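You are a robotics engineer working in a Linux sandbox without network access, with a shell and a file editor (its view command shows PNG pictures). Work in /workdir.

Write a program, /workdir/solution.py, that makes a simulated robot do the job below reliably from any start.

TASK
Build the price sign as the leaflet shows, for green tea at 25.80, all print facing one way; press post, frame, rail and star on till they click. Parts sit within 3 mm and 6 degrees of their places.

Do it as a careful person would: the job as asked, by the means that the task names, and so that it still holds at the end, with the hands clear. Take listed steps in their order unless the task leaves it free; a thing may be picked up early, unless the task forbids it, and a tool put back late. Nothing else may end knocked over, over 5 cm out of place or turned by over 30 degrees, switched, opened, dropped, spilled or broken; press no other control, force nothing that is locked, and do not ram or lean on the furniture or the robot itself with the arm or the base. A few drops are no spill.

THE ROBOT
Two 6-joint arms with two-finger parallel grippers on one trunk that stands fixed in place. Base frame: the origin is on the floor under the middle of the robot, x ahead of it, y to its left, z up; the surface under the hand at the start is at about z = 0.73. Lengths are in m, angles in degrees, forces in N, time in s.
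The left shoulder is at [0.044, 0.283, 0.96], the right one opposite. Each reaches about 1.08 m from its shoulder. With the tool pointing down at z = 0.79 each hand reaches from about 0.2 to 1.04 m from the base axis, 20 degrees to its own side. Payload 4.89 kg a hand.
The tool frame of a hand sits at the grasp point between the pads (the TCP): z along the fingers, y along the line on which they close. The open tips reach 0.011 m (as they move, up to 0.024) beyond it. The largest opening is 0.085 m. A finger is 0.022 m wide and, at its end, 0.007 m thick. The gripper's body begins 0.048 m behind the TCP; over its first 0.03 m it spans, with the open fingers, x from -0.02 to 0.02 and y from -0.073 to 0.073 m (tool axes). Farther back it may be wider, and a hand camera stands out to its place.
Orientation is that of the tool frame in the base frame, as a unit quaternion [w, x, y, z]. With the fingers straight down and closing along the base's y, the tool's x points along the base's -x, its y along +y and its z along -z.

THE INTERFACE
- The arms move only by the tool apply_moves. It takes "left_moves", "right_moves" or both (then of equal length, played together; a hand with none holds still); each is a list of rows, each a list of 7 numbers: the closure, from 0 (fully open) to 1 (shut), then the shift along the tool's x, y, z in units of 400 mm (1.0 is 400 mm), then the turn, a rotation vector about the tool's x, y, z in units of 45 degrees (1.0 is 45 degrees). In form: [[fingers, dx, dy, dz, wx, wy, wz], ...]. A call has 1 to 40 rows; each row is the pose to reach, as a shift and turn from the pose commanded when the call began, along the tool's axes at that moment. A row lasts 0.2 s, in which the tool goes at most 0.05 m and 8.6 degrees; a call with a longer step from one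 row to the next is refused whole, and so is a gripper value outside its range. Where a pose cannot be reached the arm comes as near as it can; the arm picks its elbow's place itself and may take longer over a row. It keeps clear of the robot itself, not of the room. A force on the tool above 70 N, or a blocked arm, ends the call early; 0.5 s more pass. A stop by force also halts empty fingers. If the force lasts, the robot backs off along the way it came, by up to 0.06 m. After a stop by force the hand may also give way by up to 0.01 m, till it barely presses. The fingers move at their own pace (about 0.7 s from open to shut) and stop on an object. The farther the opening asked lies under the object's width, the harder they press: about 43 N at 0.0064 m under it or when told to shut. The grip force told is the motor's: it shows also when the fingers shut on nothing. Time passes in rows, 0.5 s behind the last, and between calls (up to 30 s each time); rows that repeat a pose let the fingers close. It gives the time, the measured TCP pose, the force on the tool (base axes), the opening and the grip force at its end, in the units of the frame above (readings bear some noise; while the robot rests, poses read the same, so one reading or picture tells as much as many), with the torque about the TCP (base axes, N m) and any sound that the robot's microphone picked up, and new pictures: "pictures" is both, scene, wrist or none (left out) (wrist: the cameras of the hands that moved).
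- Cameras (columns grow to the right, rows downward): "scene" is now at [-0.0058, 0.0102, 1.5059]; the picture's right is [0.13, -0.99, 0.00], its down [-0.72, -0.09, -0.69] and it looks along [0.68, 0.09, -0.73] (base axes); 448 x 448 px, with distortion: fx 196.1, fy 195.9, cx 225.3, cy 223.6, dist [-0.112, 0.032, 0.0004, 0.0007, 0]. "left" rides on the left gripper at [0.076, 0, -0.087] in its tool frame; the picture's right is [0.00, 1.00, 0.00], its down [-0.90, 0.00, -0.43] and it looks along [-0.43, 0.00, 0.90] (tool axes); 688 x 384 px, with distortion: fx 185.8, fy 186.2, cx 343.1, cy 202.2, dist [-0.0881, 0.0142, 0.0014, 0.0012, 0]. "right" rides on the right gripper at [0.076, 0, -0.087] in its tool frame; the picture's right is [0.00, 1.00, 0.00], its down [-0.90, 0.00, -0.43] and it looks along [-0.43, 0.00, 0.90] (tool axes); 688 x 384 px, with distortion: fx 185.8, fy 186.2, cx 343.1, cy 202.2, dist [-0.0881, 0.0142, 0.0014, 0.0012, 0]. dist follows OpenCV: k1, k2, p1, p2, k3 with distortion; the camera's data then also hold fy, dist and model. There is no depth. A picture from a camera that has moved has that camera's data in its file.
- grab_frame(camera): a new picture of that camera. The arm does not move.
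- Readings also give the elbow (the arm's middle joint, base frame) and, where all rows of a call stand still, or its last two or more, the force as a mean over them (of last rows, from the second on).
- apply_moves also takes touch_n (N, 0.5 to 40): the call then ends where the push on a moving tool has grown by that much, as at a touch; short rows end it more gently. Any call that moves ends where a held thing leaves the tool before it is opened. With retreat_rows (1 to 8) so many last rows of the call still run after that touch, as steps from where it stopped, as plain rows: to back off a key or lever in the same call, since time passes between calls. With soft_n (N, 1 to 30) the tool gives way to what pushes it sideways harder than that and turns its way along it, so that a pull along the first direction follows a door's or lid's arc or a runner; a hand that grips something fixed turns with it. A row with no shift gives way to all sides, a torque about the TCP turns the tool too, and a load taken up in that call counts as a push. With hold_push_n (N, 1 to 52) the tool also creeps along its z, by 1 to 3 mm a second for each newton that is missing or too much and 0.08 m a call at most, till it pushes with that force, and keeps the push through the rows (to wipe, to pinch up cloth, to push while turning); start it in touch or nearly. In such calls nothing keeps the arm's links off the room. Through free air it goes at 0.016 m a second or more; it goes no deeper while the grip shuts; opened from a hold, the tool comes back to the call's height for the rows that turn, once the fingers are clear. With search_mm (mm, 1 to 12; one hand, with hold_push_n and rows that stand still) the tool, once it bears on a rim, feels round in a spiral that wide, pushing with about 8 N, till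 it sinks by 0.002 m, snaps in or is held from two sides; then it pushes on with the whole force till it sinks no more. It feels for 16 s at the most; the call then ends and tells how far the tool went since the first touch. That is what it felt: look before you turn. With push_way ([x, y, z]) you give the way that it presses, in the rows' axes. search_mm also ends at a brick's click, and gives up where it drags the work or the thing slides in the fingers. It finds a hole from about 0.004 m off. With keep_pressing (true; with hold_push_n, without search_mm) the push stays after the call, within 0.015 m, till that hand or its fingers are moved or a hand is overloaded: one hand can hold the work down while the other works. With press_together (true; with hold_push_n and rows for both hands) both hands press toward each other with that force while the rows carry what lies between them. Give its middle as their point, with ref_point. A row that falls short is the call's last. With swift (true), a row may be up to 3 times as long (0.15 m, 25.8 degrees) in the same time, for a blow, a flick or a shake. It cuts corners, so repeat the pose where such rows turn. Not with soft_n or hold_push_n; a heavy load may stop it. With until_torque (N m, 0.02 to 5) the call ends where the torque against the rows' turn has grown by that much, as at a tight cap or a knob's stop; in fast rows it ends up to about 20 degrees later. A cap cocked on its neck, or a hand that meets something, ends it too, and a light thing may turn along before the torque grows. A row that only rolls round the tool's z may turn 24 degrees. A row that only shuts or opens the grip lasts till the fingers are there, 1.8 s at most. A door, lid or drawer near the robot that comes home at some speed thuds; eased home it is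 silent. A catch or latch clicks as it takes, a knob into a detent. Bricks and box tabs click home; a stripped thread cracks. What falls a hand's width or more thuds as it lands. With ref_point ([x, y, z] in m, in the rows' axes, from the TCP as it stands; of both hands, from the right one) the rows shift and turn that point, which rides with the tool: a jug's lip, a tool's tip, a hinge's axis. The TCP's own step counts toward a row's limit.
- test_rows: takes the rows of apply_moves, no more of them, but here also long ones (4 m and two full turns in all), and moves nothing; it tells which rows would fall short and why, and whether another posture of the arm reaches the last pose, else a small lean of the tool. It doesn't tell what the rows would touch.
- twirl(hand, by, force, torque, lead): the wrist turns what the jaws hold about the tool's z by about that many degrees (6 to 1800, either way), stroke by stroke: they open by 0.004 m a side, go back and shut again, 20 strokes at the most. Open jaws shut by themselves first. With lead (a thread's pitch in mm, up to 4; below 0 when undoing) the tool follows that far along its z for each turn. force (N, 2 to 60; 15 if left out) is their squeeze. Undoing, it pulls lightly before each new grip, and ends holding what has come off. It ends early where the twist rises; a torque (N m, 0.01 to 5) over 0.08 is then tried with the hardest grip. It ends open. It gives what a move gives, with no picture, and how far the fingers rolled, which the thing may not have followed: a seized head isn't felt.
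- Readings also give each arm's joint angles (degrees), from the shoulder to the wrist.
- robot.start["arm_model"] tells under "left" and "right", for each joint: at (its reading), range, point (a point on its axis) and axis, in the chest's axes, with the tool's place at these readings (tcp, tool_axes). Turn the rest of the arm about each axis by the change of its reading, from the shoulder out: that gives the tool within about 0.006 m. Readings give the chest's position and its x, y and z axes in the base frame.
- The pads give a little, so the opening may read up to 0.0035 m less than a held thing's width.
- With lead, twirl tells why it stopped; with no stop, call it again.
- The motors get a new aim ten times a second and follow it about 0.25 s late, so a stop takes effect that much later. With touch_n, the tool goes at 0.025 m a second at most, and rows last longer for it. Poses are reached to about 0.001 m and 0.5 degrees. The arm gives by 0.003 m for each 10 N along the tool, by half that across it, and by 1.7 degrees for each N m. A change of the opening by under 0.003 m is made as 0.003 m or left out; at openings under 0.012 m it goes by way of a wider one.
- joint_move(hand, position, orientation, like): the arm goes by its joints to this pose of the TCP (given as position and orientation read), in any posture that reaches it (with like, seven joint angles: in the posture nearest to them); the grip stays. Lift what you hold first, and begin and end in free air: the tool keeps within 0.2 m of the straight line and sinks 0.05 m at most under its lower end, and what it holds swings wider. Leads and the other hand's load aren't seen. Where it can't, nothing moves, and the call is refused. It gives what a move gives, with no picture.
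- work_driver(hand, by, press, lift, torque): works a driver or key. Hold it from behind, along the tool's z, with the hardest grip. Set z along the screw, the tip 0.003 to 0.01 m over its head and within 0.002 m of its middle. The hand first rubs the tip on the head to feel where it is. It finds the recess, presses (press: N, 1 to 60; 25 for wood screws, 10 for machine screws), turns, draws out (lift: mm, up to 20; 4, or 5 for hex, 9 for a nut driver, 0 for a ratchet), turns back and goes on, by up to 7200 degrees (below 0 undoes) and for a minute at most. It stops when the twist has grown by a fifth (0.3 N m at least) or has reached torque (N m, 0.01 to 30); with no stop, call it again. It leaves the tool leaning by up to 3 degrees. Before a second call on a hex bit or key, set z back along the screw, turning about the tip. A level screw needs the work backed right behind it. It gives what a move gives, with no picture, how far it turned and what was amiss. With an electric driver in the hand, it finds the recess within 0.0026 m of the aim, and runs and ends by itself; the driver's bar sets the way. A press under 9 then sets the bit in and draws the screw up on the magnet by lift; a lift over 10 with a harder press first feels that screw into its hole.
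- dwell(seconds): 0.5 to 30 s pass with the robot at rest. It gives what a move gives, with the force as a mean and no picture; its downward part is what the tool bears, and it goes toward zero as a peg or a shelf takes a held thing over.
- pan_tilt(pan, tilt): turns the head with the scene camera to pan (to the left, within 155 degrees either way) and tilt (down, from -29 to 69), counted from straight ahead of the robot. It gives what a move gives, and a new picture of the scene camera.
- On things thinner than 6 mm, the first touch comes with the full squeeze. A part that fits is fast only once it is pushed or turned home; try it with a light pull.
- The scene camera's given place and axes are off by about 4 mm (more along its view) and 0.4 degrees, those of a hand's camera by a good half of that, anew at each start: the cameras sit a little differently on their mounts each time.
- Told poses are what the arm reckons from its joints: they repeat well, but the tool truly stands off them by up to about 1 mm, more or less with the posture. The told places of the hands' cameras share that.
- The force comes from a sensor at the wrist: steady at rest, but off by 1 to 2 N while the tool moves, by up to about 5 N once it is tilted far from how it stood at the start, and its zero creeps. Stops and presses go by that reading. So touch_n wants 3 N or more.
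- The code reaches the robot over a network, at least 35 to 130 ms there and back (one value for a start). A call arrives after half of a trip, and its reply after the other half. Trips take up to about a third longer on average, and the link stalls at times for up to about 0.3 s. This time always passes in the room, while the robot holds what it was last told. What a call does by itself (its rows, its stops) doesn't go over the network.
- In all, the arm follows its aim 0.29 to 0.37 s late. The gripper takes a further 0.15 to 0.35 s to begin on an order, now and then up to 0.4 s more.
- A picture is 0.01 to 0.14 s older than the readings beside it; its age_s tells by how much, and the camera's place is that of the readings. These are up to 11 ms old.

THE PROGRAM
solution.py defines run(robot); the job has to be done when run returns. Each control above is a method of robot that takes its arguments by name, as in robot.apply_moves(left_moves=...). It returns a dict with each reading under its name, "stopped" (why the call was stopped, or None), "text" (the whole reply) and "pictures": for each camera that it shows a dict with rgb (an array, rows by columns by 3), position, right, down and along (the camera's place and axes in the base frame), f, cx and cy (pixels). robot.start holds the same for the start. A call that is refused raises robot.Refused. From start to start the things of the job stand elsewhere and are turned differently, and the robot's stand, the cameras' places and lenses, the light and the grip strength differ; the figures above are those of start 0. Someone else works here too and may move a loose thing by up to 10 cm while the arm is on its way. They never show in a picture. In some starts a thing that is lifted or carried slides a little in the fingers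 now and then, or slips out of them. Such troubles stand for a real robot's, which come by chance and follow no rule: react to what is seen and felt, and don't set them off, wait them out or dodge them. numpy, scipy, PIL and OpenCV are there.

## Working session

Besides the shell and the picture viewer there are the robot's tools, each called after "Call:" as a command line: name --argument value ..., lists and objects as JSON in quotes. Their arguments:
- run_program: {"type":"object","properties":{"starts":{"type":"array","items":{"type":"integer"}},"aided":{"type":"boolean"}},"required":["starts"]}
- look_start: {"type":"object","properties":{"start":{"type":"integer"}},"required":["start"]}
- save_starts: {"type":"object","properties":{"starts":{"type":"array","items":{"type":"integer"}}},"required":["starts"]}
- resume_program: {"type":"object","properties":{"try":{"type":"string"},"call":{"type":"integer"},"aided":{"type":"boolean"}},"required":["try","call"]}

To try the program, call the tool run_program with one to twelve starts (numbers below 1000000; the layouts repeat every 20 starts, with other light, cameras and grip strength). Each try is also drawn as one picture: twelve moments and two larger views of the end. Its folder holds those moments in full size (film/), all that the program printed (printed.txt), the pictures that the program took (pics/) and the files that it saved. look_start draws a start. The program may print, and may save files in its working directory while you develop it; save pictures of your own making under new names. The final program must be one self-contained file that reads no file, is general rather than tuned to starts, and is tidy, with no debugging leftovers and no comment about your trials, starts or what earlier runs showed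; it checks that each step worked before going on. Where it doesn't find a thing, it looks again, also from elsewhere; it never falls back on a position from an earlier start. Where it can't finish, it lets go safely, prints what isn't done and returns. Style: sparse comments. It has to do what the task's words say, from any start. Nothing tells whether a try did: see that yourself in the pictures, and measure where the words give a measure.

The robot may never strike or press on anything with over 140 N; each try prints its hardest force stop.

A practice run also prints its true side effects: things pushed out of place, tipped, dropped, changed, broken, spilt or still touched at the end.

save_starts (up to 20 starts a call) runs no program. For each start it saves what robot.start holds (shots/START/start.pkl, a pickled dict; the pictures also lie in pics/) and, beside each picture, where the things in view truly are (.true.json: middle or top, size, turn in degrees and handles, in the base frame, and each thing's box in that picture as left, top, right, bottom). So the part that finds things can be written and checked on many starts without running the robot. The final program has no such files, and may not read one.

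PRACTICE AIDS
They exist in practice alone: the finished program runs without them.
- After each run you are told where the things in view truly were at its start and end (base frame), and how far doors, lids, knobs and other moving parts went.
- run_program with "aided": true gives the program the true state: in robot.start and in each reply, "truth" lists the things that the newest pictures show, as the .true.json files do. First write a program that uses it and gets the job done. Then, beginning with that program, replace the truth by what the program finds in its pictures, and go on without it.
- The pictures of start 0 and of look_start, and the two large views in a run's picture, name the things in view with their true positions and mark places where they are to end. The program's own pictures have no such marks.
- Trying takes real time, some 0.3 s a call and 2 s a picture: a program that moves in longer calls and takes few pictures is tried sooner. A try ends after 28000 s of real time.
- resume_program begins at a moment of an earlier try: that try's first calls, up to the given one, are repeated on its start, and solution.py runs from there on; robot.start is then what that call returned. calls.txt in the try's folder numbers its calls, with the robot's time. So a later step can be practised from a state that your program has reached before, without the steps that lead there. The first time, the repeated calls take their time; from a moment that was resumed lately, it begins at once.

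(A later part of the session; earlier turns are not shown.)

```bash
cd /workdir && cat src/a_geom.py src/b_parts.py
```

```text
"""Builds the price sign: post, frame, six tiles, green tea card, rail and star on the foot."""
import itertools

import cv2
import numpy as np
from scipy import ndimage
from scipy.optimize import linear_sum_assignment
from scipy.spatial import ConvexHull
from scipy.spatial.transform import Rotation

MM = 0.001
HANDS = ("left", "right")
OTHER = {"left": "right", "right": "left"}
SIDE = {"left": 1.0, "right": -1.0}
TABLE = 0.73


# ---------------------------------------------------------------- poses

def pose(p=(0, 0, 0), R=None):
    T = np.eye(4)
    T[:3, 3] = p
    if R is not None:
        T[:3, :3] = R
    return T


def shift(x=0.0, y=0.0, z=0.0):
    return pose((x, y, z))


def turn(axis, degrees):
    return pose(R=Rotation.from_euler(axis, degrees, degrees=True).as_matrix())


def twist(v):
    return pose(v[:3], cv2.Rodrigues(np.array(v[3:6], float))[0])


def untwist(T):
    return np.r_[T[:3, 3], Rotation.from_matrix(T[:3, :3]).as_rotvec()]


def inv(T):
    return pose(-T[:3, :3].T @ T[:3, 3], T[:3, :3].T)


def apply(T, points):
    return np.asarray(points) @ T[:3, :3].T + T[:3, 3]


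def heading(T):
    return np.degrees(np.arctan2(T[1, 0], T[0, 0]))


def lean(T):
    return np.degrees(np.arccos(np.clip(T[2, 2], -1, 1)))


def apart(A, B):
    v = untwist(inv(A) @ B)
    return np.linalg.norm(v[:3]), np.degrees(np.linalg.norm(v[3:]))


def close(A, B, distance, angle):
    return bool(np.all(np.array(apart(A, B)) < (distance, angle)))


def unit(v):
    return v / (np.linalg.norm(v, axis=-1, keepdims=True) + 1e-12)


def cheapest(options):
    """These tuples by their first entry, without the endless ones."""
    return sorted((o for o in options if np.isfinite(o[0])), key=lambda o: o[0])


def wrap(degrees):
    return (degrees + 180) % 360 - 180


DOWN = turn("y", 180)


# ---------------------------------------------------------------- shapes

class Boxes:
    """A set of oriented boxes."""

    def __init__(self, centres=(), halves=(), axes=None):
        self.c = np.array(centres, float).reshape(-1, 3)
        self.h = np.array(halves, float).reshape(-1, 3)
        self.R = np.tile(np.eye(3), (len(self.c), 1, 1)) if axes is None else np.array(axes).reshape(-1, 3, 3)

    @staticmethod
    def spans(rows):
        a = np.sort(np.array([r[:6] for r in rows], float).reshape(-1, 3, 2), axis=2) * MM
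        return Boxes(a.mean(2), (a[:, :, 1] - a[:, :, 0]) / 2)

    @staticmethod
    def join(sets):
        sets = [Boxes()] + list(sets)
        return Boxes(*(np.concatenate([getattr(s, k) for s in sets]) for k in "chR"))

    def at(self, T):
        return Boxes(apply(T, self.c), self.h, T[:3, :3] @ self.R)

    def pick(self, keep):
        return Boxes(self.c[keep], self.h[keep], self.R[keep])

    def grown(self, by):
        return Boxes(self.c, self.h + by, self.R)

    def distance(self, points):
        """Signed distance of each point to the nearest box."""
        if not len(self.c):
            return np.full(len(points), 9.0)
        q = np.abs((points[None] - self.c[:, None]) @ self.R) - self.h[:, None]
        return (np.linalg.norm(np.maximum(q, 0), axis=2) + np.minimum(q.max(2), 0)).min(0)

    def hits(self, eye, points):
        """Where each ray from the eye first meets a box, as a share of the way to its point."""
        if not len(self.c):
            return np.full(len(points), np.inf)
        o = (eye - self.c)[:, None] @ self.R
        d = (points - eye)[None] @ self.R
        d = 1 / np.where(np.abs(d) < 1e-12, 1e-12, d)
        a, b = (-self.h[:, None] - o) * d, (self.h[:, None] - o) * d
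        near, far = np.minimum(a, b).max(2), np.maximum(a, b).min(2)
        return np.where((near <= far) & (near > 0), near, np.inf).min(0)

    def near(self, point, radius):
        return self.pick(np.linalg.norm(self.c - point, axis=1) < radius + np.linalg.norm(self.h, axis=1))

    def skin(self, step):
        """Points on the boxes' faces, about a step apart."""
        out = []
        for c, h, R in zip(self.c, self.h, self.R):
            g = np.stack(np.meshgrid(*(np.linspace(-1, 1, int(np.ceil(2 * k / step)) + 1) for k in h)), -1)
            g = g.reshape(-1, 3)
            out.append(c + (g[np.abs(g).max(1) > 0.999] * h) @ R.T)
        return np.concatenate(out)


class Shape:
    """A part as coloured boxes (mm), with points along the edges that a camera can see."""

    def __init__(self, rows, outlines=(), step=4.0):
        self.boxes = Boxes.spans(rows)
        self.colours = np.array([r[6] for r in rows])
        found = []
        for c, h, colour in zip(self.boxes.c, self.boxes.h, self.colours):
            if colour == "unseen":
                continue
            same = self.boxes.pick(self.colours == colour)
            for k in range(3):
                t, u, v = np.roll(np.eye(3), -k, axis=0)
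                for n1, n2 in ((u, v), (u, -v), (-u, v), (-u, -v)):
                    p = self._along(c + h * (n1 + n2 - t), c + h * (n1 + n2 + t), step)
                    free = np.all([same.distance(p + 1e-4 * n) > 0 for n in (n1 - n2, n2 - n1, n1 + n2)], axis=0)
                    found += [(q, t, n1, n2, colour) for q in p[free]]
        for corners, normal, colour, flat in outlines:
            corners, normal = np.array(corners) * MM, np.array(normal, float)
            following = np.roll(corners, -1, axis=0)
            sense = np.sign(np.cross(corners, following).sum(0) @ normal)
            for a, b in zip(corners, following):
                t = unit(b - a)
                side = sense * np.cross(t, normal)
                other = unit(normal + 0.2 * side) if flat else side
                found += [(q, t, normal, other, colour) for q in self._along(a, b, step / 2)]
        self.p, self.t, self.n1, self.n2, self.tint = (np.array(x) for x in zip(*found))

    @staticmethod
    def _along(a, b, step):
        length = np.linalg.norm(b - a) / MM
        n = int(np.clip(round(length / step), 2, 32)) if length > 3.5 else 0
        return a + (b - a) * ((np.arange(n) + 0.5) / max(n, 1))[:, None]


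def mirrored(rows):
    return rows + [(-r[0], -r[1], *r[2:]) for r in rows]


# ---------------------------------------------------------------- the things (mm; x along, -y to the front, z up)

PRICE = ("2", "5", ".", "8", "0", "yuan")
TILE_WIDTH = {".": 14.0, "yuan": 35.0}
TILE_EDGES = np.cumsum([0] + [TILE_WIDTH.get(mark, 38.0) + 5.2 for mark in PRICE])
TILE_EDGES -= TILE_EDGES[-1] / 2
FACING = (-135, -45)
REDS, GREYS = {"red", "orange", "pink"}, {"black", "metal", "white", "paper"}
LOOKS = {"red": REDS, "orange": REDS, "pink": REDS, "yellow": {"yellow", "red"}, "black": GREYS, "metal": GREYS,
         "white": GREYS | {"bright", "ivory"}, "paper": REDS | GREYS | {"bright", "ivory", "yellow", "green", "wood"}}
RACKS = {"card": "card rack", "star": "star rack", "frame": "frame rest", **{mark: "tile rack" for mark in PRICE}}
RACK_SLOTS = [(-108, -28, 8, None), (-54, -28, 8, None), (0, -28, 8, "."), (54, -28, 8, None), (108, -28, 8, None),
              (-87, 28, 30, None), (-29, 28, 30, "yuan"), (29, 28, 30, None), (87, 28, 30, None)]


def mm(x=0.0, y=0.0, z=0.0):
    return shift(x * MM, y * MM, z * MM)


def tile_row(mark, x=0.0, y=0.0, z=0.0):
    half = TILE_WIDTH.get(mark, 38.0) / 2
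    return x - half, x + half, y - 3, y + 3, z, z + 60, "white" if mark == "yuan" else "yellow"


def pocket(x, y, z, half_x, half_y, height):
    a, b = half_x - 3, half_y - 3
    return [(x + x0, x + x1, y + y0, y + y1, z, z + height, "unseen") for x0, x1, y0, y1 in (
        (-half_x, half_x, -half_y, -b), (-half_x, half_x, b, half_y), (-half_x, -a, -b, b), (a, half_x, -b, b))]


def star_outline(y):
    angle = np.radians(np.arange(-60, 241, 15))
    size = np.where(np.arange(len(angle)) % 2, 0.8, 1.0)
    return np.c_[39.0 * size * np.cos(angle), np.full(len(angle), y), 40.5 + 25.3 * size * np.sin(angle)]


class Thing:
    """Something on the table: its shape, the colours to search it by, the heights it may stand at, the room it
    takes, and the boxes it can be held by, each with the axes along which it can be pinched."""

    def __init__(self, shape, colours, heights=(0,), headings=(-180, 180), solid=None, holds=None):
        self.shape, self.colours, self.headings = shape, colours, headings
        self.solid = Boxes.spans(solid) if solid else shape.boxes
        self.holds = Boxes.spans(holds) if holds else self.solid
        self.jaws = [row[6] for row in holds] if holds else ["xyz"] * len(self.holds.c)
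        self.stances = [mm(z=h) for h in heights]
        self.skin = self.solid.skin(0.008)
        self.looks = set().union(*(LOOKS.get(colour, {colour}) for colour in shape.colours))
        corners = self.solid.skin(1.0)
        self.facets = np.unique(ConvexHull(corners).equations.round(5), axis=0)
        middle = pose((corners.min(0) + corners.max(0)) / 2)
        flips = [np.eye(4)] + [middle @ turn(axis, 180) @ inv(middle) for axis in "yzx"]
        self.flips = [F for F in flips if self.solid.distance(apply(F, corners)).max() < 0.001]

    def at_rest(self, T):
        """The pose next to T in which the thing rests evenly on the table or in its rack, if there is one."""
        centre = self.skin.mean(0)
        planes = [(S[2, :3], S[2, 3]) for S in self.stances]
        planes += sorted(((-f[:3], -f[3]) for f in self.facets), key=lambda plane: -T[2, :3] @ plane[0])
        for normal, offset in planes:
            up = T[:3, :3] @ normal
            rise = TABLE + normal @ centre + offset - apply(T, centre)[2]
            if up[2] > np.cos(np.radians(5)) and abs(rise) < 0.0045:
                pivot = pose(apply(T, centre))
                return shift(z=rise) @ pivot @ twist([0, 0, 0, *np.cross(up, (0, 0, 1))]) @ inv(pivot) @ T
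        return None


def tile_rack(slots):
    """The rack with tiles in these slots."""
    rows = [(-140, 140, -45, 45, 0, 8, "wood"), (-140, 140, 10, 45, 8, 30, "wood")]
    for x, y, z, mark in RACK_SLOTS:
        rows += pocket(x, y, z, TILE_WIDTH.get(mark, 38.0) / 2 + 5, 8, 14)
    shape = Shape(rows + [tile_row(mark, x, y, z) for x, y, z, mark in slots])
    return Thing(shape, {"yellow": 0.6, "wood": 0.4} if slots else {"wood": 1.0}, headings=FACING)


def make_things():
    arrow = ([(-10, -36, 12.2), (10, -36, 12.2), (0, -53, 12.2)], (0, 0, 1), "white", True)
    frame = mirrored([(113.5, 127.8, 6.4, 21.6, 22, 87, "red"), (121.3, 127.8, 6.4, 21.6, 87, 146, "red"),
                      (113.5, 121.3, 6.4, 11.3, 87, 146, "red"), (113.5, 121.3, 16.7, 21.6, 87, 146, "red"),
                      (114.3, 117.3, -19.7, -12.3, 22, 42.3, "red")])
    frame += [(-127.8, 127.8, -22.7, 22.7, 14, 22, "red"), (-113.5, 113.5, 6.4, 21.6, 80.6, 87, "red"),
              (-117.3, 117.3, -22.7, -19.7, 22, 42.3, "red"), (-117.3, 117.3, -12.3, -9.3, 22, 42.3, "red"),
              (-14.5, 14.5, -14.5, 14.5, -1, 14, "red")]
    frame += [(x - 1.5, x + 1.5, -19.7, -12.3, 22, 42.3, "red") for x in TILE_EDGES[1:-1]]
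    star = [(-11.7, 11.7, -6.3, 6.3, 0, 15, "orange"), (-29, 29, -2.9, 2.9, 29, 52, "unseen"),
            (-17, 17, -2.9, 2.9, 15, 60, "unseen")]
    card = (-120, 120, -2, 2, 0, 56)
    sheet = [(-210, 210, 0, 1, 0, 297, "paper")]
    things = {
        "foot": Thing(Shape([(-89.8, 89.8, -59.8, 59.8, 2, 10.3, "black"), (-15.4, 15.4, -15.4, 15.4, 10.3, 33, "unseen")],
                            [arrow]), {"black": 1.0}, solid=[(-90, 90, -60, 60, 0, 12), (-15.4, 15.4, -15.4, 15.4, 12, 33)]),
        "post": Thing(Shape([(-10, 10, -10, 10, 0, 61, "metal"), (-10, 10, -10, 10, 61, 75, "red")], step=3),
                      {"red": 0.6, "metal": 0.4}, solid=[(-10, 10, -10, 10, 0, 75)]),
        "frame": Thing(Shape(frame), {"red": 1.0}, (0, 10), solid=frame + [(-117.3, 117.3, -22.7, -9.3, 42.3, 46)],
                       holds=mirrored([(113.5, 127.8, 6.4, 21.6, 50, 146, "xy")]) + [
                           (-113.5, 113.5, 6.4, 21.6, 80.6, 87, "yz"), (-14.5, 14.5, -14.5, 14.5, -1, 14, "xy"),
                           (-127.8, 127.8, -22.7, 22.7, 14, 22, "yz"), (-112, 112, -22.7, -9.3, 14, 46, "y")]),
        "card": Thing(Shape([(*card, "green")]), {"green": 1.0}, (8,), FACING),
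        "rail": Thing(Shape([(-131.4, 131.4, -11.5, 11.5, 0, 15.7, "red"), (-8, 8, -3, 3, 15.7, 27, "red")]),
                      {"red": 1.0}, headings=(-180, 0)),
        "star": Thing(Shape(star, [(star_outline(y), (0, np.sign(y), 0), "orange", False) for y in (-3, 3)]),
                      {"orange": 1.0}, (10,), FACING,
                      solid=star[:1] + [(-38, 38, -3, 3, 28, 53), (-20, 20, -3, 3, 18, 65)],
                      holds=[(*star[0][:6], "xy"), (-31, 31, -3, 3, 20, 62, "y"), (-4, 4, -3, 3, 0, 65.5, "z"),
                             (-38.5, 38.5, -3, 3, 36.5, 44.5, "x")]),
        "full rack": tile_rack(RACK_SLOTS),
        "tile rack": tile_rack([]),
        "card rack": Thing(Shape([(-100, 100, -40, 40, 0, 8, "wood"), (-120, 120, -27, -23, 8, 64, "pink")] + mirrored(
            [(58, 82, y, y + 7, 8, 24, "unseen") for y in (-35, -22, 15, 28)])),
            {"pink": 0.7, "wood": 0.3}, headings=FACING),
        "star rack": Thing(Shape([(-100, 100, -35, 35, 0, 10, "wood")] + pocket(-58, 0, 10, 15, 15, 14)
                                 + pocket(35, 0, 10, 16.5, 11, 12)), {"wood": 1.0}, headings=FACING),
        "frame rest": Thing(Shape([(-110, 110, -45, 45, 0, 10, "wood")] + mirrored(
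            [(70, 90, -24, 24, 10, 22, "unseen"), (70, 90, -32, -25, 10, 34, "unseen"),
             (70, 90, 25, 32, 10, 34, "unseen")])), {"wood": 1.0}, headings=FACING),
        "leaflet": Thing(Shape(sheet, step=8), {"paper": 1.0}, headings=FACING,
                         solid=[(-210, 210, 0, 20, 0, 297)]),
    }
    things["leaflet"].stances = [mm(z=4) @ turn("x", -30)]
    things["frame"].stances += [mm(z=8) @ turn("y", a) for a in (-10, 10)]
    things["post"].stances = [mm(z=h) @ turn("y", a) @ mm(z=-37.5) for h, a in (
        (10, 90), (20, 90), (20, 72), (20, 108), (38, 55), (38, 125), (40, 90), (37.5, 0), (37.5, 180))]
    for mark in PRICE + ("3", "6", "9"):
        row = tile_row(mark)
        things[mark] = Thing(Shape([row], step=2.5), {row[6]: 1.0}, ())
    return things


def front(y, face, patch):
    """Points all over a part's front, and which of them lie in its printed patch. Both are spans in x and z."""
    x, z = (a.ravel() for a in np.meshgrid(np.linspace(*face[:2], 40), np.linspace(*face[2:], 40)))
    printed = (x > patch[0]) & (x < patch[1]) & (z > patch[2]) & (z < patch[3])
    return np.c_[x, np.full(len(x), y), z] * MM, printed


THINGS = make_things()
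FRONTS = {**{mark: front(-3, (-15, 15, 3, 57), (-11, 11, 14, 55)) for mark in PRICE},
          ".": front(-3, (-4.5, 4.5, 3, 57), (-5, 5, 14, 25)),
          "card": front(-2, (-115, 115, 4, 52), (-102, 13, 9, 46)),
          "star": front(-3, (-24, 24, 26, 55), (-18, 18, 30, 51))}
```

```bash
cd /workdir && cat src/c_vision.py
```

```text
# ---------------------------------------------------------------- pictures

ENDLESS = 9.0
AT_EDGES = {"metal": "mirror", "white": "pale", "yellow": "ochre"}


def ramp(x, low, high):
    return np.clip((x - low) / (high - low), 0, 1)


def likeness(rgb, colour):
    """How much each pixel looks like the named colour, from 0 to 1."""
    r, g, b = (rgb[..., k] + 3.0 for k in range(3))
    if colour == "red":
        return ramp(g / r, 0.68, 0.5) * ramp((g - b) / r, 0.22, 0.14)
    if colour == "orange":
        return ramp(g / r - 0.06 * ramp(r, 130, 180), 0.74, 0.64) * ramp((g - b) / r, 0.12, 0.2)
    if colour == "pink":
        return ramp(g / r, 0.48, 0.58) * ramp(g / r, 0.86, 0.78) * ramp((g - b) / r, 0.17, 0.11)
    if colour == "yellow":
        return ramp(g / r, 0.66, 0.76) * ramp(g / r, 1.3, 1.15) * ramp(b / g, 0.66, 0.56)
    if colour == "ochre":
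        return np.maximum(likeness(rgb, "yellow"), ramp(g / r, 0.5, 0.58) * ramp(b / g, 0.42, 0.3))
    if colour == "wood":
        return ramp(g / r, 0.68, 0.75) * ramp(g / r, 1.0, 0.93) * ramp(b / g, 0.5, 0.6) * ramp(b / g, 0.88, 0.81)
    if colour == "green":
        return ramp(g / r, 1.36, 1.55)
    if colour == "table":
        return ramp(g / r, 1.06, 1.13) * ramp(g / r, 1.65, 1.5) * ramp(g / b, 1.05, 1.13)
    if colour == "metal":
        return ramp(g / r, 0.84, 0.91) * ramp(g / r, 1.22, 1.11) * ramp(b / g, 0.62, 0.72)
    if colour == "mirror":
        return ramp(g / r, 0.8, 0.9)
    if colour == "pale":
        return ramp(g / r, 0.72, 0.84) * ramp(g / r, 1.2, 1.1) * ramp(b / g, 0.62, 0.73) * ramp(g, 25, 45)
    if colour == "ivory":
        return likeness(rgb, "pale") * ramp(g, 62, 82) * ramp(b / g - 0.08 * ramp(g, 110, 170), 0.91, 0.88)
    grey = ramp(g / r, 0.8, 0.88) * ramp(g / r, 1.17, 1.09) * ramp(b / g, 0.78, 0.86)
    if colour == "black":
        return np.maximum(grey * ramp(g, 180, 135), ramp(np.maximum(r, g), 45, 32))
    return grey * ramp(g, *{"white": (35, 60), "paper": (70, 120), "bright": (135, 175)}[colour])


def table_tint(rgb):
    """Gains that give the table top its usual colour and brightness, if enough of it shows."""
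    small = cv2.resize(rgb.astype(np.float32), None, fx=0.125, fy=0.125, interpolation=cv2.INTER_AREA)
    top = small[likeness(small, "table") > 0.5]
    if len(top) < 0.06 * small[..., 0].size:
        return None
    return np.array([76.0, 95.0, 75.0]) / np.median(top, axis=0)


class View:
    """A picture with its camera's pose, and the boxes of the hands that hide parts of it."""

    def __init__(self, picture, T, hand=None, tool=None, hidden=None, gains=1.0):
        self.rgb = cv2.GaussianBlur((picture["rgb"] * gains).astype(np.float32), (0, 0), 0.6)
        self.f = np.array([picture["f"], picture["fy"]])
        self.centre = np.array([picture["cx"], picture["cy"]])
        self.dist = np.array(picture["dist"], float)
        self.T, self.hand, self.tool, self.hidden = T, hand, tool, hidden or Boxes()
        self.size = np.array(self.rgb.shape[1::-1])

    def pixels(self, points):
        """Pixels of points given in the camera's frame."""
        z = np.maximum(points[..., 2], 0.005)
        x, y = points[..., 0] / z, points[..., 1] / z
        k1, k2, p1, p2, k3 = self.dist.tolist()
        rr = np.minimum(x * x + y * y, 100)
        d = 1 + rr * (k1 + rr * (k2 + rr * k3))
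        return np.stack([x * d + 2 * p1 * x * y + p2 * (rr + 2 * x * x),
                         y * d + p1 * (rr + 2 * y * y) + 2 * p2 * x * y], -1) * self.f + self.centre

    def project(self, points):
        return self.pixels(apply(inv(self.T), points))

    def within(self, uv, margin=2):
        return np.all((uv > margin) & (uv < self.size - 1 - margin), axis=-1)

    def cover(self, boxes, blind):
        """For each pixel the height of the tallest box that it shows; the hands and the blind boxes count as endless."""
        heights = np.zeros(self.rgb.shape[:2], np.float32)
        blind = Boxes.join([self.hidden, blind])
        tops = np.r_[boxes.c[:, 2] + (np.abs(boxes.R[:, 2]) * boxes.h).sum(1), np.full(len(blind.c), ENDLESS)]
        boxes = Boxes.join([boxes, blind]).at(inv(self.T))
        for k in np.argsort(tops):
            box = boxes.pick([k])
            points = box.skin(max(0.03, box.h.max() / 3))
            points = points[points[:, 2] > 0.3 * np.linalg.norm(points[:, :2], axis=1)]
            if len(points) > 2 and box.distance(np.zeros((1, 3)))[0] > 0.005:
                cv2.fillConvexPoly(heights, cv2.convexHull(self.pixels(points).round().astype(np.int32)), float(tops[k]))
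        return heights


def sample(image, uv):
    flat = np.clip(uv.reshape(-1, 2), -10, 5000).astype(np.float32)
    n = len(flat)
    flat = np.concatenate([flat, np.zeros((-n % 256 or 256, 2), np.float32)]).reshape(-1, 256, 2)
    out = cv2.remap(image, flat, None, cv2.INTER_LINEAR, borderMode=cv2.BORDER_REPLICATE)
    return out.reshape(-1, *image.shape[2:])[:n].reshape(*uv.shape[:-1], *image.shape[2:])


class Edges:
    """A shape's edge points that one view shows, each with the picture's edges found across it."""

    def __init__(self, view, shape, C, others, reach):
        eye = inv(C)[:3, 3]
        towards = unit(eye - shape.p)
        f1, f2 = (shape.n1 * towards).sum(1), (shape.n2 * towards).sum(1)
        uv = view.pixels(apply(C, shape.p))
        i = np.flatnonzero((np.maximum(f1, f2) > 0.02) & view.within(uv, 4))
        proud = shape.p[i] + 0.0003 * (shape.n1[i] + shape.n2[i])
        blockers = Boxes.join([shape.boxes, Boxes.join([others, view.hidden]).at(inv(C) @ inv(view.T))])
        seen = blockers.hits(eye, proud) > 1
        i, proud = i[seen], proud[seen]
        along = view.pixels(apply(C, shape.p[i] + 0.001 * shape.t[i])) - uv[i]
        scale = np.linalg.norm(along, axis=1)
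        along = unit(along)
        n = along[:, ::-1] * [1, -1]
        n *= np.where(((view.pixels(apply(C, proud)) - uv[i]) * n).sum(1) < 0, -1, 1)[:, None]
        self.index, self.p, self.uv, self.n, self.view = i, shape.p[i], uv[i], n, view
        self.crosswise = np.abs(shape.t[i, np.ptp(shape.p, axis=0).argmax()]) < 0.7
        depth = np.linalg.norm(eye - self.p, axis=1)
        beyond = self.p + unit(np.cross(shape.t[i], towards[i])) * (depth * 2 / view.f[0])[:, None] * np.sign(
            (np.cross(shape.t[i], towards[i]) * (shape.n1[i] + shape.n2[i])).sum(1))[:, None]
        self.outline = (np.minimum(f1, f2)[i] < 0.02) & np.isinf(shape.boxes.hits(eye, beyond))
        self.weight = np.where(self.outline, 1.0, 0.5) * np.clip(scale / 0.35, 0.1, 1)
        self.trust = np.minimum(depth / 0.17, 1) ** 2
        if len(i):
            self._search(shape.tint[i], along, reach)

    def _search(self, tint, along, reach):
        steps = np.arange(-reach - 2.5, reach + 2.6, 0.5)
        line = self.uv[:, None] + steps[None, :, None] * self.n[:, None]
        rgb = sum(sample(self.view.rgb, line + k * along[:, None]) for k in (-1, 0, 1)) / 3
        like = np.zeros(line.shape[:2])
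        for colour in set(tint):
            like[tint == colour] = likeness(rgb[tint == colour], AT_EDGES.get(colour, colour))
        slope = np.linalg.norm(rgb[:, 5:-3] - rgb[:, 3:-5], axis=2)
        inner, outer = like[:, 1:-9], like[:, 9:-1]
        a, b, c = slope[:, :-2], slope[:, 1:-1], slope[:, 2:]
        self.offset = steps[5:-5] + 0.25 * np.clip((a - c) / np.minimum(a - 2 * b + c, -1e-6), -1, 1)
        unlike = 1 - np.select([tint == "metal", tint == "white"], [0.15, 0.3], 0.7)[:, None] * outer
        fits = np.where(self.outline[:, None], inner * unlike, 0.5 * (inner + outer))
        self.strength = ((b >= a) & (b > c)) * ramp(b, 3, 16) * fits

    def residuals(self, C):
        return ((self.view.pixels(apply(C, self.p)) - self.uv) * self.n).sum(1)

    def match(self, now, sigma):
        """For each point the likeliest edge's offset and its weight."""
        w = self.strength * np.exp(-0.5 * ((self.offset - now[:, None]) / sigma) ** 2)
        k = w.argmax(1)
        rows = np.arange(len(k))
        return self.offset[rows, k], w[rows, k]

    def quality(self, C, ends):
        """The share of the outline that the picture bears out, if asked with its ends counted apart.
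        It is nan if little of the outline shows."""
        base = self.outline * self.weight
        if base.sum() < 4:
            return np.nan
        w = self.match(self.residuals(C), 0.9)[1]
        whole = (base * w).sum() / base.sum()
        base = base * self.crosswise * ends
        return min(whole, 1.3 * ((base * w).sum() + 2 * whole) / (base.sum() + 2))


def adjust(items, spread, others=None, reach=8.0, start=None, ends=True):
    """Fits parameters with this prior spread. Items: (view, shape, parameters -> shape's pose in the camera).
    Gives the parameters and each item's quality."""
    spread = np.array(spread, float)
    x = np.zeros(len(spread)) if start is None else start
    for sigmas in (np.geomspace(reach / 1.5, 1.5, 6), (1.5, 1.2, 1.0, 0.8, 0.7, 0.7)):
        sets = []
        for view, shape, f in items:
            rest = [s.boxes.at(v.T @ g(x)) for v, s, g in items if v is view and s is not shape]
            sets.append((Edges(view, shape, f(x), Boxes.join(rest + [others or Boxes()]), np.ceil(2 * sigmas[0])), f))
        shown = [(e, f) for e, f in sets if len(e.p)]
        if not shown:
            break
        J = np.concatenate([np.stack([(e.residuals(f(x + d)) - e.residuals(f(x))) / 1e-5
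                                      for d in 1e-5 * np.eye(len(x))], 1) for e, f in shown])
        base = np.concatenate([e.trust * e.weight / max(e.weight.sum() / 40, 1) for e, _ in shown])
        for sigma in sigmas:
            now = [e.residuals(f(x)) for e, f in shown]
            goal, w = (np.concatenate(a) for a in zip(*(e.match(r, sigma) for (e, _), r in zip(shown, now))))
            W = base * w / (1.5 * sigma) ** 2
            H = J.T @ (J * W[:, None]) + np.diag(spread ** -2.0)
            x = x + np.linalg.solve(H, J.T @ (W * (goal - np.concatenate(now))) - x / spread ** 2)
    return x, np.array([e.quality(f(x), ends) for e, f in sets])


def leeway(*spread):
    """A spread in mm and degrees as one in m and radians."""
    return np.r_[np.array(spread[:3]) * MM, np.radians(spread[3:])]


def mean(qualities):
    shown = qualities[~np.isnan(qualities)]
    return shown.mean() if len(shown) else 0.0


def better_half(qualities):
    shown = np.sort(qualities[~np.isnan(qualities)])
    return mean(shown[len(shown) // 2:])


def fit(shape, T, views, spread, others=None, reach=8.0, ends=True):
    """Moves a shape from about T to where the views show it. The spread is in base axes."""
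    pivot = pose(apply(T, shape.p.mean(0)))
    rest = inv(pivot) @ T
    x, quality = adjust([(v, shape, lambda x, C=inv(v.T) @ pivot: C @ twist(x) @ rest) for v in views],
                        spread, others, reach, ends=ends)
    return pivot @ twist(x) @ rest, quality


def spaced(points, n):
    """Picks n points that lie far apart."""
    chosen = [int(np.linalg.norm(points - points.mean(0), axis=1).argmin())]
    gap = np.full(len(points), np.inf)
    for _ in range(min(n, len(points)) - 1):
        gap = np.minimum(gap, np.linalg.norm(points - points[chosen[-1]], axis=1))
        chosen.append(int(gap.argmax()))
    return points[chosen]


def probes(thing, stance):
    """Points that have each of a thing's colours, and points round it that have not: (colour, points, weight)."""
    out = []
    solid = thing.solid.at(stance)
    for colour, weight in thing.colours.items():
        own = thing.shape.boxes.pick(thing.shape.colours == colour) if len(thing.colours) > 1 else thing.solid
        own = own.at(stance)
        inside = Boxes(own.c, np.maximum(own.h - 0.004, 1e-4), own.R).skin(0.005)
        rest = thing.shape.boxes.pick(thing.shape.colours != colour).at(stance)
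        if len(thing.colours) > 1 and len(rest.c):
            inside = inside[rest.distance(inside + [0, 0, 0.012]) > 0.004]
        around = own.grown(0.014).skin(0.008)
        column = around[:, None] + np.arange(-0.16, 0.16, 0.008)[:, None] * [0, 0, 1]
        free = (solid if len(thing.colours) == 1 else own).distance(column.reshape(-1, 3))
        around = around[(free.reshape(len(around), -1).min(1) > 0.011) & (around[:, 2] > 0)]
        out += [(colour, spaced(p, 30), w) for p, w in ((inside, weight), (around, -0.7 * weight)) if len(p)]
    return out


class Survey:
    """Colours in the space over a patch of the table, as several views agree on them."""

    STEP = 0.004

    def __init__(self, views, area, table, scenery):
        self.views, self.table, self.scenery = views, table, scenery
        self.x, self.y = (np.arange(a - 0.16, b + 0.16, self.STEP) for a, b in area)
        self.maps, self.levels = {}, {}

    def masks(self, colour):
        """For each view the colour's likeness, and the height under which known things may hide it."""
        if colour not in self.maps:
            solid, blind = (Boxes.join(thing.solid.at(T) for thing, T in self.scenery if (colour in thing.looks) == alike)
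                            for alike in (False, True))
            self.maps[colour] = [np.dstack([likeness(v.rgb, colour), v.cover(solid, blind.grown(0.003))]).astype(np.float32)
                                 for v in self.views]
        return self.maps[colour]

    def votes(self, colour, k):
        """For each cell of a level: how many views show the colour there, and how many see it at all."""
        z = TABLE + k * self.STEP
        points = np.stack(np.meshgrid(self.x, self.y, [z], indexing="ij"), -1)[:, :, 0]
        found = np.array([cv2.remap(m, v.project(points).astype(np.float32), None, cv2.INTER_NEAREST, borderValue=(0, ENDLESS))
                          for v, m in zip(self.views, self.masks(colour))])
        seen = found[..., 1] < z + 0.002
        return (found[..., 0] * seen).sum(0), seen.sum(0)

    def level(self, colour, k):
        if (colour, k) not in self.levels:
            shown, seen = self.votes(colour, k)
            self.levels[colour, k] = shown / (seen + 0.3)
        return self.levels[colour, k]

    def candidates(self, thing, stances, headings, count):
        """The likeliest poses of a thing, as (score, pose)."""
        pad = int(0.16 / self.STEP)
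        nx, ny = len(self.x) - 2 * pad, len(self.y) - 2 * pad
        size = np.linalg.norm(thing.skin - thing.skin.mean(0), axis=1).max()
        found = []
        for stance in stances:
            groups = probes(thing, stance)
            for yaw in np.arange(*headings, 4.0 if size > 0.08 else 10.0):
                score = np.zeros((nx, ny), np.float32)
                for colour, points, weight in groups:
                    cells = np.round(apply(turn("z", yaw), points) / self.STEP).astype(int)
                    cells = cells[np.abs(cells[:, :2]).max(1) <= pad]
                    total = np.zeros_like(score)
                    for i, j, k in cells:
                        total += self.level(colour, k)[pad + i:pad + i + nx, pad + j:pad + j + ny]
                    score += total * (weight / max(len(cells), 1))
                extent = apply(turn("z", yaw) @ stance, thing.skin)
                on_x, on_y = ((a[pad:-pad] + e.min() > low - 0.03) & (a[pad:-pad] + e.max() < high + 0.03)
                              for a, e, (low, high) in zip((self.x, self.y), extent.T, self.table))
                score[~np.outer(on_x, on_y)] = -1
                for _ in range(2):
                    i, j = np.unravel_index(score.argmax(), score.shape)
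                    place = shift(self.x[pad + i], self.y[pad + j], TABLE)
                    found.append((float(score[i, j]), place @ turn("z", yaw) @ stance))
                    score[max(i - 8, 0):i + 9, max(j - 8, 0):j + 9] = -1
        return distinct(found, count)

    def blobs(self, colour, size):
        """The points of the two likeliest lumps of a colour that no known thing accounts for."""
        agreed = np.dstack([2.6 * shown - 1.6 * seen for shown, seen in (self.votes(colour, k) for k in range(64))]) - 1.2
        on_x, on_y = ((a > low - 0.02) & (a < high + 0.02) for a, (low, high) in zip((self.x, self.y), self.table))
        cells = np.argwhere((agreed > 0) & np.outer(on_x, on_y)[..., None])
        points = cells * self.STEP + [self.x[0], self.y[0], TABLE]
        weight = ndimage.uniform_filter(np.maximum(agreed, 0), 5)[tuple(cells.T)] / (1 + cells[:, 2] / 20)
        for _ in range(2):
            if len(points) > 10:
                near = np.linalg.norm(points - points[weight.argmax()], axis=1) < size
                yield points[near & (weight > 0.15 * weight.max())]
                points, weight = points[~near], weight[~near]

    def silhouettes(self, colour, blob):
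        """For each view: what may hide a blob, each pixel's way to its colour, and pixels all over it."""
        for v, m in zip(self.views, self.masks(colour)):
            mask = m[..., 0] > 0.5
            if colour in ("yellow", "orange"):
                mask = ndimage.binary_erosion(ndimage.binary_fill_holes(mask))
            else:
                mask = ndimage.binary_opening(mask, np.ones((4, 4))) if colour == "ivory" else mask
                mask = ndimage.binary_closing(mask, np.ones((7, 7)))
            labels = ndimage.label(mask & (m[..., 1] < ENDLESS))[0]
            uv = v.project(blob)
            met = np.bincount(labels[tuple(uv[v.within(uv)].astype(int).T[::-1])], minlength=1)
            pixels = np.argwhere(np.isin(labels, 1 + np.flatnonzero(met[1:] > 0.03 * len(blob))))[:, ::-1]
            if len(pixels) > 12:
                way = ndimage.distance_transform_edt(~mask, return_distances=False, return_indices=True) - np.indices(mask.shape)
                yield v, m[..., 1], np.dstack(way[::-1]), spaced(pixels, 40)

    def tumbled(self, thing, colour, count):
        """Poses in any attitude whose silhouettes match a colour in the pictures, as (score, pose)."""
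        points = spaced(thing.solid.skin(0.004), 160)
        centre, found = points.mean(0), []
        points = points - centre
        spacing = np.sort(np.linalg.norm(points - points[:, None], axis=2), axis=1)[:, 1].mean()
        for blob in self.blobs(colour, 1.5 * np.linalg.norm(points, axis=1).max()):
            shots = list(self.silhouettes(colour, blob))
            R = Rotation.random(160, random_state=0).as_matrix()
            t = np.tile(blob.mean(0), (len(R), 1))
            for k in range(36 * (len(shots) > 1)):
                P = points @ R.transpose(0, 2, 1) + t[:, None]
                pull, weight, error = (sum(a) for a in zip(*(silhouette_pull(P, spacing, *shot) for shot in shots)))
                if k == 35:
                    found += [(1 - e / len(shots) / 0.004, pose(p - r @ centre, r)) for e, p, r in zip(error, t, R)]
                keep = np.argsort(error)[:160 if k < 14 else 50]
                R, t = rigid_fit(points, (P + pull / (weight[..., None] + 0.02))[keep], weight[keep] + 0.02)
                t[:, 2] = np.maximum(t[:, 2], TABLE - (R[:, 2] @ points.T).min(1))
        return distinct(found, count)


def silhouette_pull(P, spacing, view, cover, way, pixels):
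    """For each set of model points in P: the shifts that would bring them into one view's silhouette and spread
    them over it, the weights of these shifts, and the misfit."""
    uv = view.project(P).astype(np.float32)
    column, row = np.moveaxis(np.clip(uv.round(), 0, view.size - 1).astype(int), -1, 0)
    scale = np.linalg.norm(P - view.T[:3, 3], axis=2) / view.f[0]
    miss = way[row, column] * (view.within(uv) & (cover[row, column] < P[..., 2] + 0.002))[..., None] * scale[..., None]
    size = np.linalg.norm(miss, axis=2)
    pull, weight = miss * (1 / (1 + size / 0.02))[..., None], (size > 0) / (1 + size / 0.02)
    pixels, sets = pixels.astype(np.float32), np.arange(len(P))[:, None]
    nearest = ((uv * uv).sum(2)[:, None] - 2 * pixels @ uv.transpose(0, 2, 1)).argmin(2)
    gap = (pixels - uv[sets, nearest]) * scale[sets, nearest, None]
    bare = np.maximum(np.linalg.norm(gap, axis=2) - 0.5 * spacing, 0)
    share = 3 * (bare > 0) / (1 + bare / 0.02)
    np.add.at(pull, (sets, nearest), unit(gap) * (bare * share)[..., None])
    np.add.at(weight, (sets, nearest), share)
    return pull @ view.T[:3, :2].T, weight, np.minimum(size, 0.02).mean(1) + np.minimum(bare, 0.02).mean(1)


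def rigid_fit(points, goals, weight):
    """For each set of goals the turn and shift that take the points nearest to them."""
    weight = (weight / weight.sum(1, keepdims=True))[..., None]
    a, b = (weight * points).sum(1), (weight * goals).sum(1)
    u, _, vt = np.linalg.svd((goals - b[:, None]).transpose(0, 2, 1) @ (weight * (points - a[:, None])))
    u[:, :, 2] *= np.linalg.det(u @ vt)[:, None]
    return u @ vt, b - (u @ vt @ a[..., None])[..., 0]


def distinct(found, count):
    """The best of these (score, pose) pairs whose poses differ."""
    best = []
    for score, T in sorted(found, key=lambda f: -f[0]):
        if len(best) < count and all(d > 0.02 or a > 17 for d, a in (apart(T, B) for _, B in best)):
            best.append((score, T))
    return best
```

```bash
cd /workdir && cat src/d_arm.py src/e_rig.py
```

```text
# ---------------------------------------------------------------- arms and hands

OPEN, EMPTY = 0.085, 0.0015
MOUNT = mm(76, 0, -87) @ turn("y", -25.5) @ turn("z", 90)


def tip(width):
    """How far the finger tips reach beyond the TCP."""
    return min(np.sqrt(0.0571 ** 2 - (width / 2 - 0.005) ** 2) - 0.032, 0.0243)


def hand_boxes(width, camera=True):
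    w, t = width / 2 / MM, tip(width) / MM
    finger = [(-11, 11, w, w + 7.5, t - 38, t), (-11, 11, w + 1, w + 12.5, t - 45, t - 6),
              (-14, 14, w + 1, min(w + 31, 73), t - 57, t - 42), (-19, 19, w - 1, min(w + 45, 73), -48, t - 55)]
    rows = finger + [(r[0], r[1], -r[2], -r[3], r[4], r[5]) for r in finger]
    side = 66 + w / 6
    rows += [(-20, 20, -side, side, -98, -48), (-38, 38, -40, 40, -200, -98), (-58, -34, -18, 18, -126, -83)]
    if camera:
        rows += [(62, 99, -20, 20, -120, -84), (30, 66, -6, 6, -130, -105)]
    return Boxes.spans(rows)


class Arm:
    """Closed-form kinematics, elbow up. A posture: base, shoulder, elbow, wrist pitch, wrist yaw, roll (radians)."""

    def __init__(self, model, chest, side):
        p = np.array(model["point"]) + chest
        self.side, self.base = side, p[0]
        across = unit(np.array(model["axis"][1]))
        self.upper, self.fore = (np.linalg.norm(np.cross(p[b] - p[a], across)) for a, b in ((1, 3), (3, 4)))
        self.offset = abs((p[5] - p[0]) @ across)
        self.wrist = abs((p[6] - p[5]) @ model["axis"][5])
        self.hand = abs((np.array(model["tcp"]) + chest - p[5]) @ model["axis"][6])

    def _plane(self, turned):
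        c, s = np.cos(turned), np.sin(turned)
        return np.array([c, -self.side * s, 0]), np.array([-s, -self.side * c, 0])

    def solve(self, T, bend=14.0):
        """The posture for a tool pose, or None if it is out of easy reach."""
        x, z = T[:3, 0], T[:3, 2]
        w = T[:3, 3] - self.hand * z - self.base
        radius = np.hypot(w[0], w[1])
        if radius < 0.25:
            return None
        turned = np.arctan2(-self.side * w[1], w[0]) - np.arcsin(self.offset / radius)
        ahead, inward = self._plane(turned)
        yaw = np.arccos(np.clip(z @ inward, -1, 1))
        pitch = np.arctan2(z @ ahead, -z[2])
        u, h = w @ ahead - self.wrist * np.cos(pitch), w[2] - self.wrist * np.sin(pitch)
        c = (u * u + h * h - self.upper ** 2 - self.fore ** 2) / (2 * self.upper * self.fore)
        if not np.cos(np.radians(150)) < c < np.cos(np.radians(bend)):
            return None
        elbow = np.arccos(c)
        shoulder = np.arctan2(u, h) - np.arctan2(self.fore * np.sin(elbow), self.upper + self.fore * c)
        back = -np.cos(pitch) * ahead - [0, 0, np.sin(pitch)]
        roll = self.side * np.arctan2(np.cross(x, back) @ z, x @ back)
        degrees = np.degrees([turned, yaw - np.pi / 2, shoulder + elbow + pitch, roll])
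        slack = 14.0 - bend
        if np.any(np.abs(degrees - [0, 0, 115, 0]) > np.array([100, 72, 100, 168]) + min(slack, 6)):
            return None
        return np.array([turned, shoulder, elbow, pitch, yaw, roll])

    def attitude(self, q):
        ahead, inward = self._plane(q[0])
        back = -np.cos(q[3]) * ahead - [0, 0, np.sin(q[3])]
        z = np.cos(q[4]) * inward + np.sin(q[4]) * (np.sin(q[3]) * ahead - [0, 0, np.cos(q[3])])
        x = np.cos(q[5]) * back + self.side * np.sin(q[5]) * np.cross(back, z)
        return np.c_[x, np.cross(z, x), z]

    def _joints(self, q):
        ahead, inward = self._plane(q[0])
        along = lambda a: np.sin(a) * ahead + [0, 0, np.cos(a)]
        elbow = self.base + self.upper * along(q[1])
        first = elbow + self.fore * along(q[1] + q[2])
        second = first + self.offset * inward
        return elbow, first, second, second + self.wrist * along(np.pi / 2 - q[3])

    def place(self, q):
        R = self.attitude(q)
        return pose(self._joints(q)[3] + self.hand * R[:, 2], R)

    def links(self, q):
        """Balls that cover the arm up to the hand: centres and radii."""
        elbow, first, second, third = self._joints(q)
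        inward, forward, z = unit(second - first), unit(third - second), self.attitude(q)[:, 2]
        runs = [(self.base + 0.138 * inward, elbow + 0.138 * inward, 8, 0.07), (elbow, first, 9, 0.055),
                (first - 0.01 * inward, second, 4, 0.048), (second - 0.02 * forward, third, 4, 0.048),
                (third - 0.02 * z, third + 0.08 * z, 4, 0.048)]
        return (np.concatenate([np.linspace(a, b, n) for a, b, n, _ in runs]),
                np.concatenate([np.full(n, r) for _, _, n, r in runs]))


def detour(q0, q1, free):
    """Free postures that lead from q0 to q1, or None: two random trees are grown till they meet."""
    levers, rng = np.array([0.8, 0.7, 0.5, 0.3, 0.3, 0.2]), np.random.default_rng(0)

    def straight(a, b):
        return list(np.linspace(a, b, int(np.linalg.norm((b - a) * levers) / 0.016) + 2)[1:])

    def grow(tree, aim):
        trail = tree[np.linalg.norm((np.array([t[-1] for t in tree]) - aim) * levers, axis=1).argmin()]
        for q in itertools.takewhile(free, straight(trail[-1], aim)):
            trail = trail + [q]
            tree.append(trail)
        return trail

    trees = [[q0]], [[q1]]
    for k in range(300):
        one = grow(trees[k % 2], rng.normal(q0 + (q1 - q0) * rng.random(), 0.15 * rng.random() / levers + 0.1))
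        other = grow(trees[1 - k % 2], one[-1])
        if np.allclose(one[-1], other[-1]):
            path = (one + other[::-1])[::1 - 2 * (k % 2)]
            for _ in range(25):
                a, b = sorted(rng.integers(0, len(path), 2))
                cut = straight(path[a], path[b])
                if len(cut) < b - a and all(map(free, cut)):
                    path[a + 1:b + 1] = cut
            return path
    return None


# ---------------------------------------------------------------- moving and looking

class Trouble(Exception):
    """A step did not work; it may be tried again."""


class Dropped(Trouble):
    """What a hand held has left it."""


class SignMoved(Trouble):
    """The sign does not stand where it stood."""


def aimed(target, distance, yaw, pitch):
    """The tool pose whose camera looks at a point: toward this heading, raised by pitch from straight down."""
    T = turn("z", yaw) @ turn("y", 25.5 - pitch) @ DOWN
    return pose(np.array(target) - apply(T @ MOUNT, (0, 0, distance)), T[:3, :3])


def raised(T, by):
    return shift(z=by) @ T


def between(A, B, step, angle):
    """Poses on the straight way from A to B, ending with B."""
    v = untwist(inv(A) @ B)
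    n = int(max(np.linalg.norm(v[:3]) / step, np.degrees(np.linalg.norm(v[3:])) / angle)) + 1
    return [A @ twist(v * (k + 1) / n) for k in range(n)]


class Rig:
    """The two arms with their cameras, and what is known of the things round them."""

    def __init__(self, robot):
        self.robot = robot
        start = robot.start
        chest = np.array(start["chest position"])
        self.arms = {h: Arm(start["arm_model"][h], chest, SIDE[h]) for h in HANDS}
        self.tool, self.width, self.force, self.heard = {}, {}, {}, []
        self.read(start)
        self.closure = {h: float(np.clip(1 - self.width[h] / OPEN, 0, 1)) for h in HANDS}
        self.mount = {h: MOUNT for h in HANDS}
        self.bias = {h: [] for h in HANDS}
        self.tints = {}
        self.held = {h: None for h in HANDS}
        self.poses, self.home, self.slots, self.built = {}, {}, {}, []
        self.stray, self.unread, self.mistaken, self.missed, self.doubts = set(), set(), [], [], []
        self.room = Boxes([(0.6, 0, TABLE - 0.05)], [(0.5, 0.7, 0.05)])

    def read(self, reply):
        for h in HANDS:
            if h + "_position" in reply:
                w, x, y, z = reply[h + "_orientation"]
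                self.tool[h] = pose(reply[h + "_position"], Rotation.from_quat([x, y, z, w]).as_matrix())
                self.width[h] = reply[h + "_width"]
                self.force[h] = np.array(reply[h + "_contact_force"])
        self.heard.append(str(reply.get("heard") or ""))
        self.reply = reply

    # ---- what is where

    def hand_at(self, hand):
        return hand_boxes(self.width[hand]).at(self.tool[hand])

    def holder(self, name):
        return next((hand for hand, load in self.held.items() if load and load[0] == name), None)

    def carried(self, hand):
        name, grip = self.held[hand]
        return self.tool[hand] @ inv(grip)

    def standing(self, skip=(), exact=False):
        """The boxes of all things that no hand holds."""
        skip = set(skip) | {held[0] for held in self.held.values() if held}
        return Boxes.join((THINGS[n].shape.boxes if exact else THINGS[n].solid).at(T)
                          for n, T in self.poses.items() if n not in skip)

    def posture(self, hand):
        return self.arms[hand].solve(self.tool[hand], bend=0.0)

    def strain(self, hand, T):
        """How awkward a tool pose is for an arm; inf if it is out of reach."""
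        q = self.arms[hand].solve(T)
        if q is None:
            return np.inf
        return -SIDE[hand] * T[1, 3] * 2 + 0.15 * abs(q[5]) + 0.4 * abs(q[4] - np.pi / 2) + max(0.7 - q[2], 0)

    def gauge(self, hand, width=None, skip=(), beside=None, loaded=True):
        """A function that gives the clearance (m) of the hand, its load and its arm at a tool pose.
        The other hand counts only if its pose is given as beside."""
        load = loaded and self.held[hand]
        skip = tuple(skip) + ((load[0],) if load else ())
        points = hand_boxes(self.width[hand] if width is None else width).skin(0.009)
        if load:
            points = np.concatenate([points, apply(inv(load[1]), THINGS[load[0]].skin)])
        solids, balls = [self.room, self.standing(skip)], None
        if beside is not None:
            other = OTHER[hand]
            solids.append(hand_boxes(self.width[other]).at(beside))
            if self.held[other] and self.held[other][0] not in skip:
                solids.append(THINGS[self.held[other][0]].solid.at(beside @ inv(self.held[other][1])))
            q = self.arms[other].solve(beside, bend=0.0)
            balls = None if q is None else self.arms[other].links(q)
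        solids = Boxes.join(solids)

        def clearance(T, bend=14.0):
            q = self.arms[hand].solve(T, bend)
            if q is None:
                return -1.0
            centres, radii = self.arms[hand].links(q)
            p = apply(T, points)
            gap = min(solids.near(T[:3, 3], 0.27).distance(p).min(), (solids.distance(centres) - radii).min())
            if balls:
                mine, size = np.concatenate([centres, p[::7]]), np.r_[radii, np.zeros(len(p[::7]))]
                gap = min(gap, (np.linalg.norm(mine[:, None] - balls[0], axis=2) - size[:, None] - balls[1]).min() - 0.01)
            return gap

        return clearance

    # ---- moving

    def follow(self, hand, path, **options):
        """Runs the tool through these poses. Returns why it stopped, if it did."""
        while path:
            rows, base = [], inv(self.tool[hand])
            for T in path[:40]:
                v = untwist(base @ T)
                if np.linalg.norm(v[3:]) > 2.6:
                    break
                rows.append([self.closure[hand]] + (v / np.repeat([0.4, np.pi / 4], 3)).tolist())
            path = path[len(rows):]
            self.read(self.robot.apply_moves(**{hand + "_moves": rows}, **options))
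            stopped = self.reply["stopped"]
            if stopped and self.held[hand] and not options:
                self.read(self.robot.dwell(seconds=1.0))
            self.check_hold()
            if stopped:
                return stopped
        return None

    def check_hold(self):
        for hand, load in self.held.items():
            if load and self.width[hand] < EMPTY:
                self.poses[load[0]] = self.carried(hand)
                self.held[hand] = None
                raise Dropped(f"the {load[0]} has left the {hand} hand")

    def line(self, hand, T, step=0.03, **options):
        return self.follow(hand, between(self.tool[hand], T, step, 6.0), **options)

    def settle(self, hand, T):
        """Takes out what is left between the tool and T."""
        for _ in range(3):
            distance, angle = apart(self.tool[hand], T)
            if distance < 0.0003 and angle < 0.15:
                break
            self.line(hand, T)

    def fingers(self, hand, width):
        closure = float(np.clip(1 - width / OPEN, 0, 1))
        if closure != self.closure[hand]:
            self.closure[hand] = closure
            self.follow(hand, [self.tool[hand]])

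    def route(self, hand, goal, margin=0.02):
        """A clear way to the goal: straight if it can be, else up, across and down, else any way round."""
        arm, start = self.arms[hand], self.tool[hand]
        q0, q1 = self.posture(hand), arm.solve(goal)
        if q1 is None:
            return None
        clearance = self.gauge(hand, beside=self.tool[OTHER[hand]])
        step = 0.03 if self.held[hand] else 0.042
        first, last = (min(clearance(T, 2.0) - 0.002, 0.008) for T in (start, goal))
        if last < 0:
            return None

        def lifted(T, z, inward):
            T = raised(T, max(z - T[2, 3], 0))
            for _ in range(30):
                if arm.solve(T) is not None and inward <= 0:
                    break
                T[:2, 3] += 0.01 * unit(np.array([0.45, 0.3 * arm.side]) - T[:2, 3])
                inward -= 0.01
            return T

        def across(A, B):
            if q0 is None:
                return between(A, B, step, 7.0)
            qa, qb = arm.solve(A, 2.0), arm.solve(B, 2.0)
            if qa is None or qb is None:
                return [B]
            swept = np.abs(qb - qa)[[0, 3, 4, 5]]
            n = int(max(np.linalg.norm(B[:3, 3] - A[:3, 3]) / step, np.degrees(np.linalg.norm(swept)) / 6.5)) + 1
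            while True:
                path = [A] + [pose(A[:3, 3] + (B - A)[:3, 3] * s, arm.attitude(qa + (qb - qa) * s))
                              for s in np.arange(1, n + 1) / n]
                if max(apart(a, b)[1] for a, b in zip(path, path[1:])) < 7.8:
                    return path[1:]
                n += 2

        def passes(path, need):
            dense = [T for a, b in zip(path, path[1:]) for T in between(a, b, 0.022, 10)]
            return all(clearance(T, 2.0) > need(T) for T in dense[::3] + dense[1::3] + dense[2::3])

        def need(T, growth=0.15):
            away = [np.linalg.norm(T[:3, 3] - E[:3, 3]) + np.radians(apart(T, E)[1]) * 0.1 for E in (start, goal)]
            return min(margin, first + growth * away[0], last + growth * away[1])

        def leg(A, B):
            return [] if close(A, B, 0.002, 0.5) else between(A, B, step, 7.0)

        def free(q):
            T = arm.place(q)
            return T[0, 3] > 0.2 and T[2, 3] < 1.3 and clearance(T, 8.0) > need(T, 0.07)

        path = across(start, goal)
        if passes([start] + path, need):
            return path
        for inward in (0.0, 0.1):
            for z in np.arange(min(start[2, 3], goal[2, 3]) + 0.03, 1.25, 0.03):
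                A, B = lifted(start, z, inward), lifted(goal, z, inward)
                up, path, down = leg(start, A), across(A, B), leg(B, goal)
                if passes([A] + path, need) and passes([start] + up, lambda _: first) and passes([B] + down, lambda _: last):
                    return up + path + down
        postures = None if q0 is None else detour(q0, q1, free)
        return postures and [arm.place(q) for q in postures[1:]]

    def travel(self, hand, goal):
        if close(self.tool[hand], goal, 0.001, 0.5):
            return
        path = self.route(hand, goal)
        other = OTHER[hand]
        if path is None and not self.held[other]:
            self.park(other)
            path = self.route(hand, goal)
        if path is None:
            raise Trouble(f"no clear way for the {hand} hand")
        stopped = self.follow(hand, path)
        if stopped or apart(self.tool[hand], goal)[0] > 0.01:
            raise Trouble(f"the {hand} hand did not get there: {stopped}")

    def park(self, hand):
        goal = shift(0.4, 0.4 * SIDE[hand], 1.08) @ DOWN
        if apart(self.tool[hand], goal)[0] > 0.02:
            self.follow(hand, self.route(hand, goal) or [])

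    # ---- looking

    def look(self, camera):
        picture = self.robot.grab_frame(camera=camera)["pictures"][camera]
        return self.view(camera, picture)

    def view(self, camera, picture):
        u, _, vt = np.linalg.svd(np.array([picture["right"], picture["down"], picture["along"]]).T)
        T, tool = pose(picture["position"], u @ vt), None
        if camera in HANDS:
            tool = T @ inv(MOUNT)
            self.bias[camera].append(self.tool[camera][:3, 3] - tool[:3, 3])
            tool[:3, 3] += np.median(self.bias[camera], axis=0)
            T = tool @ self.mount[camera]
        tints = self.tints.setdefault(camera, [])
        tint = table_tint(picture["rgb"])
        if tint is not None:
            tints.append(tint)
        hidden = Boxes.join(self.hand_at(h) for h in HANDS)
        return View(picture, T, camera, tool, hidden, np.median(tints, axis=0) if tints else 1.0)

    def vantage(self, hand, target, distance, yaws, pitch, beside=None):
        """The clear tool pose that looks at the target from the first of these headings that has one."""
        clearance = self.gauge(hand, OPEN, beside=beside)
        for extra in (0.0, 0.03, 0.06, 0.1):
            for yaw in yaws:
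                T = aimed(target, distance + extra, yaw, pitch)
                if clearance(T) > 0.015:
                    return T
        return None
```

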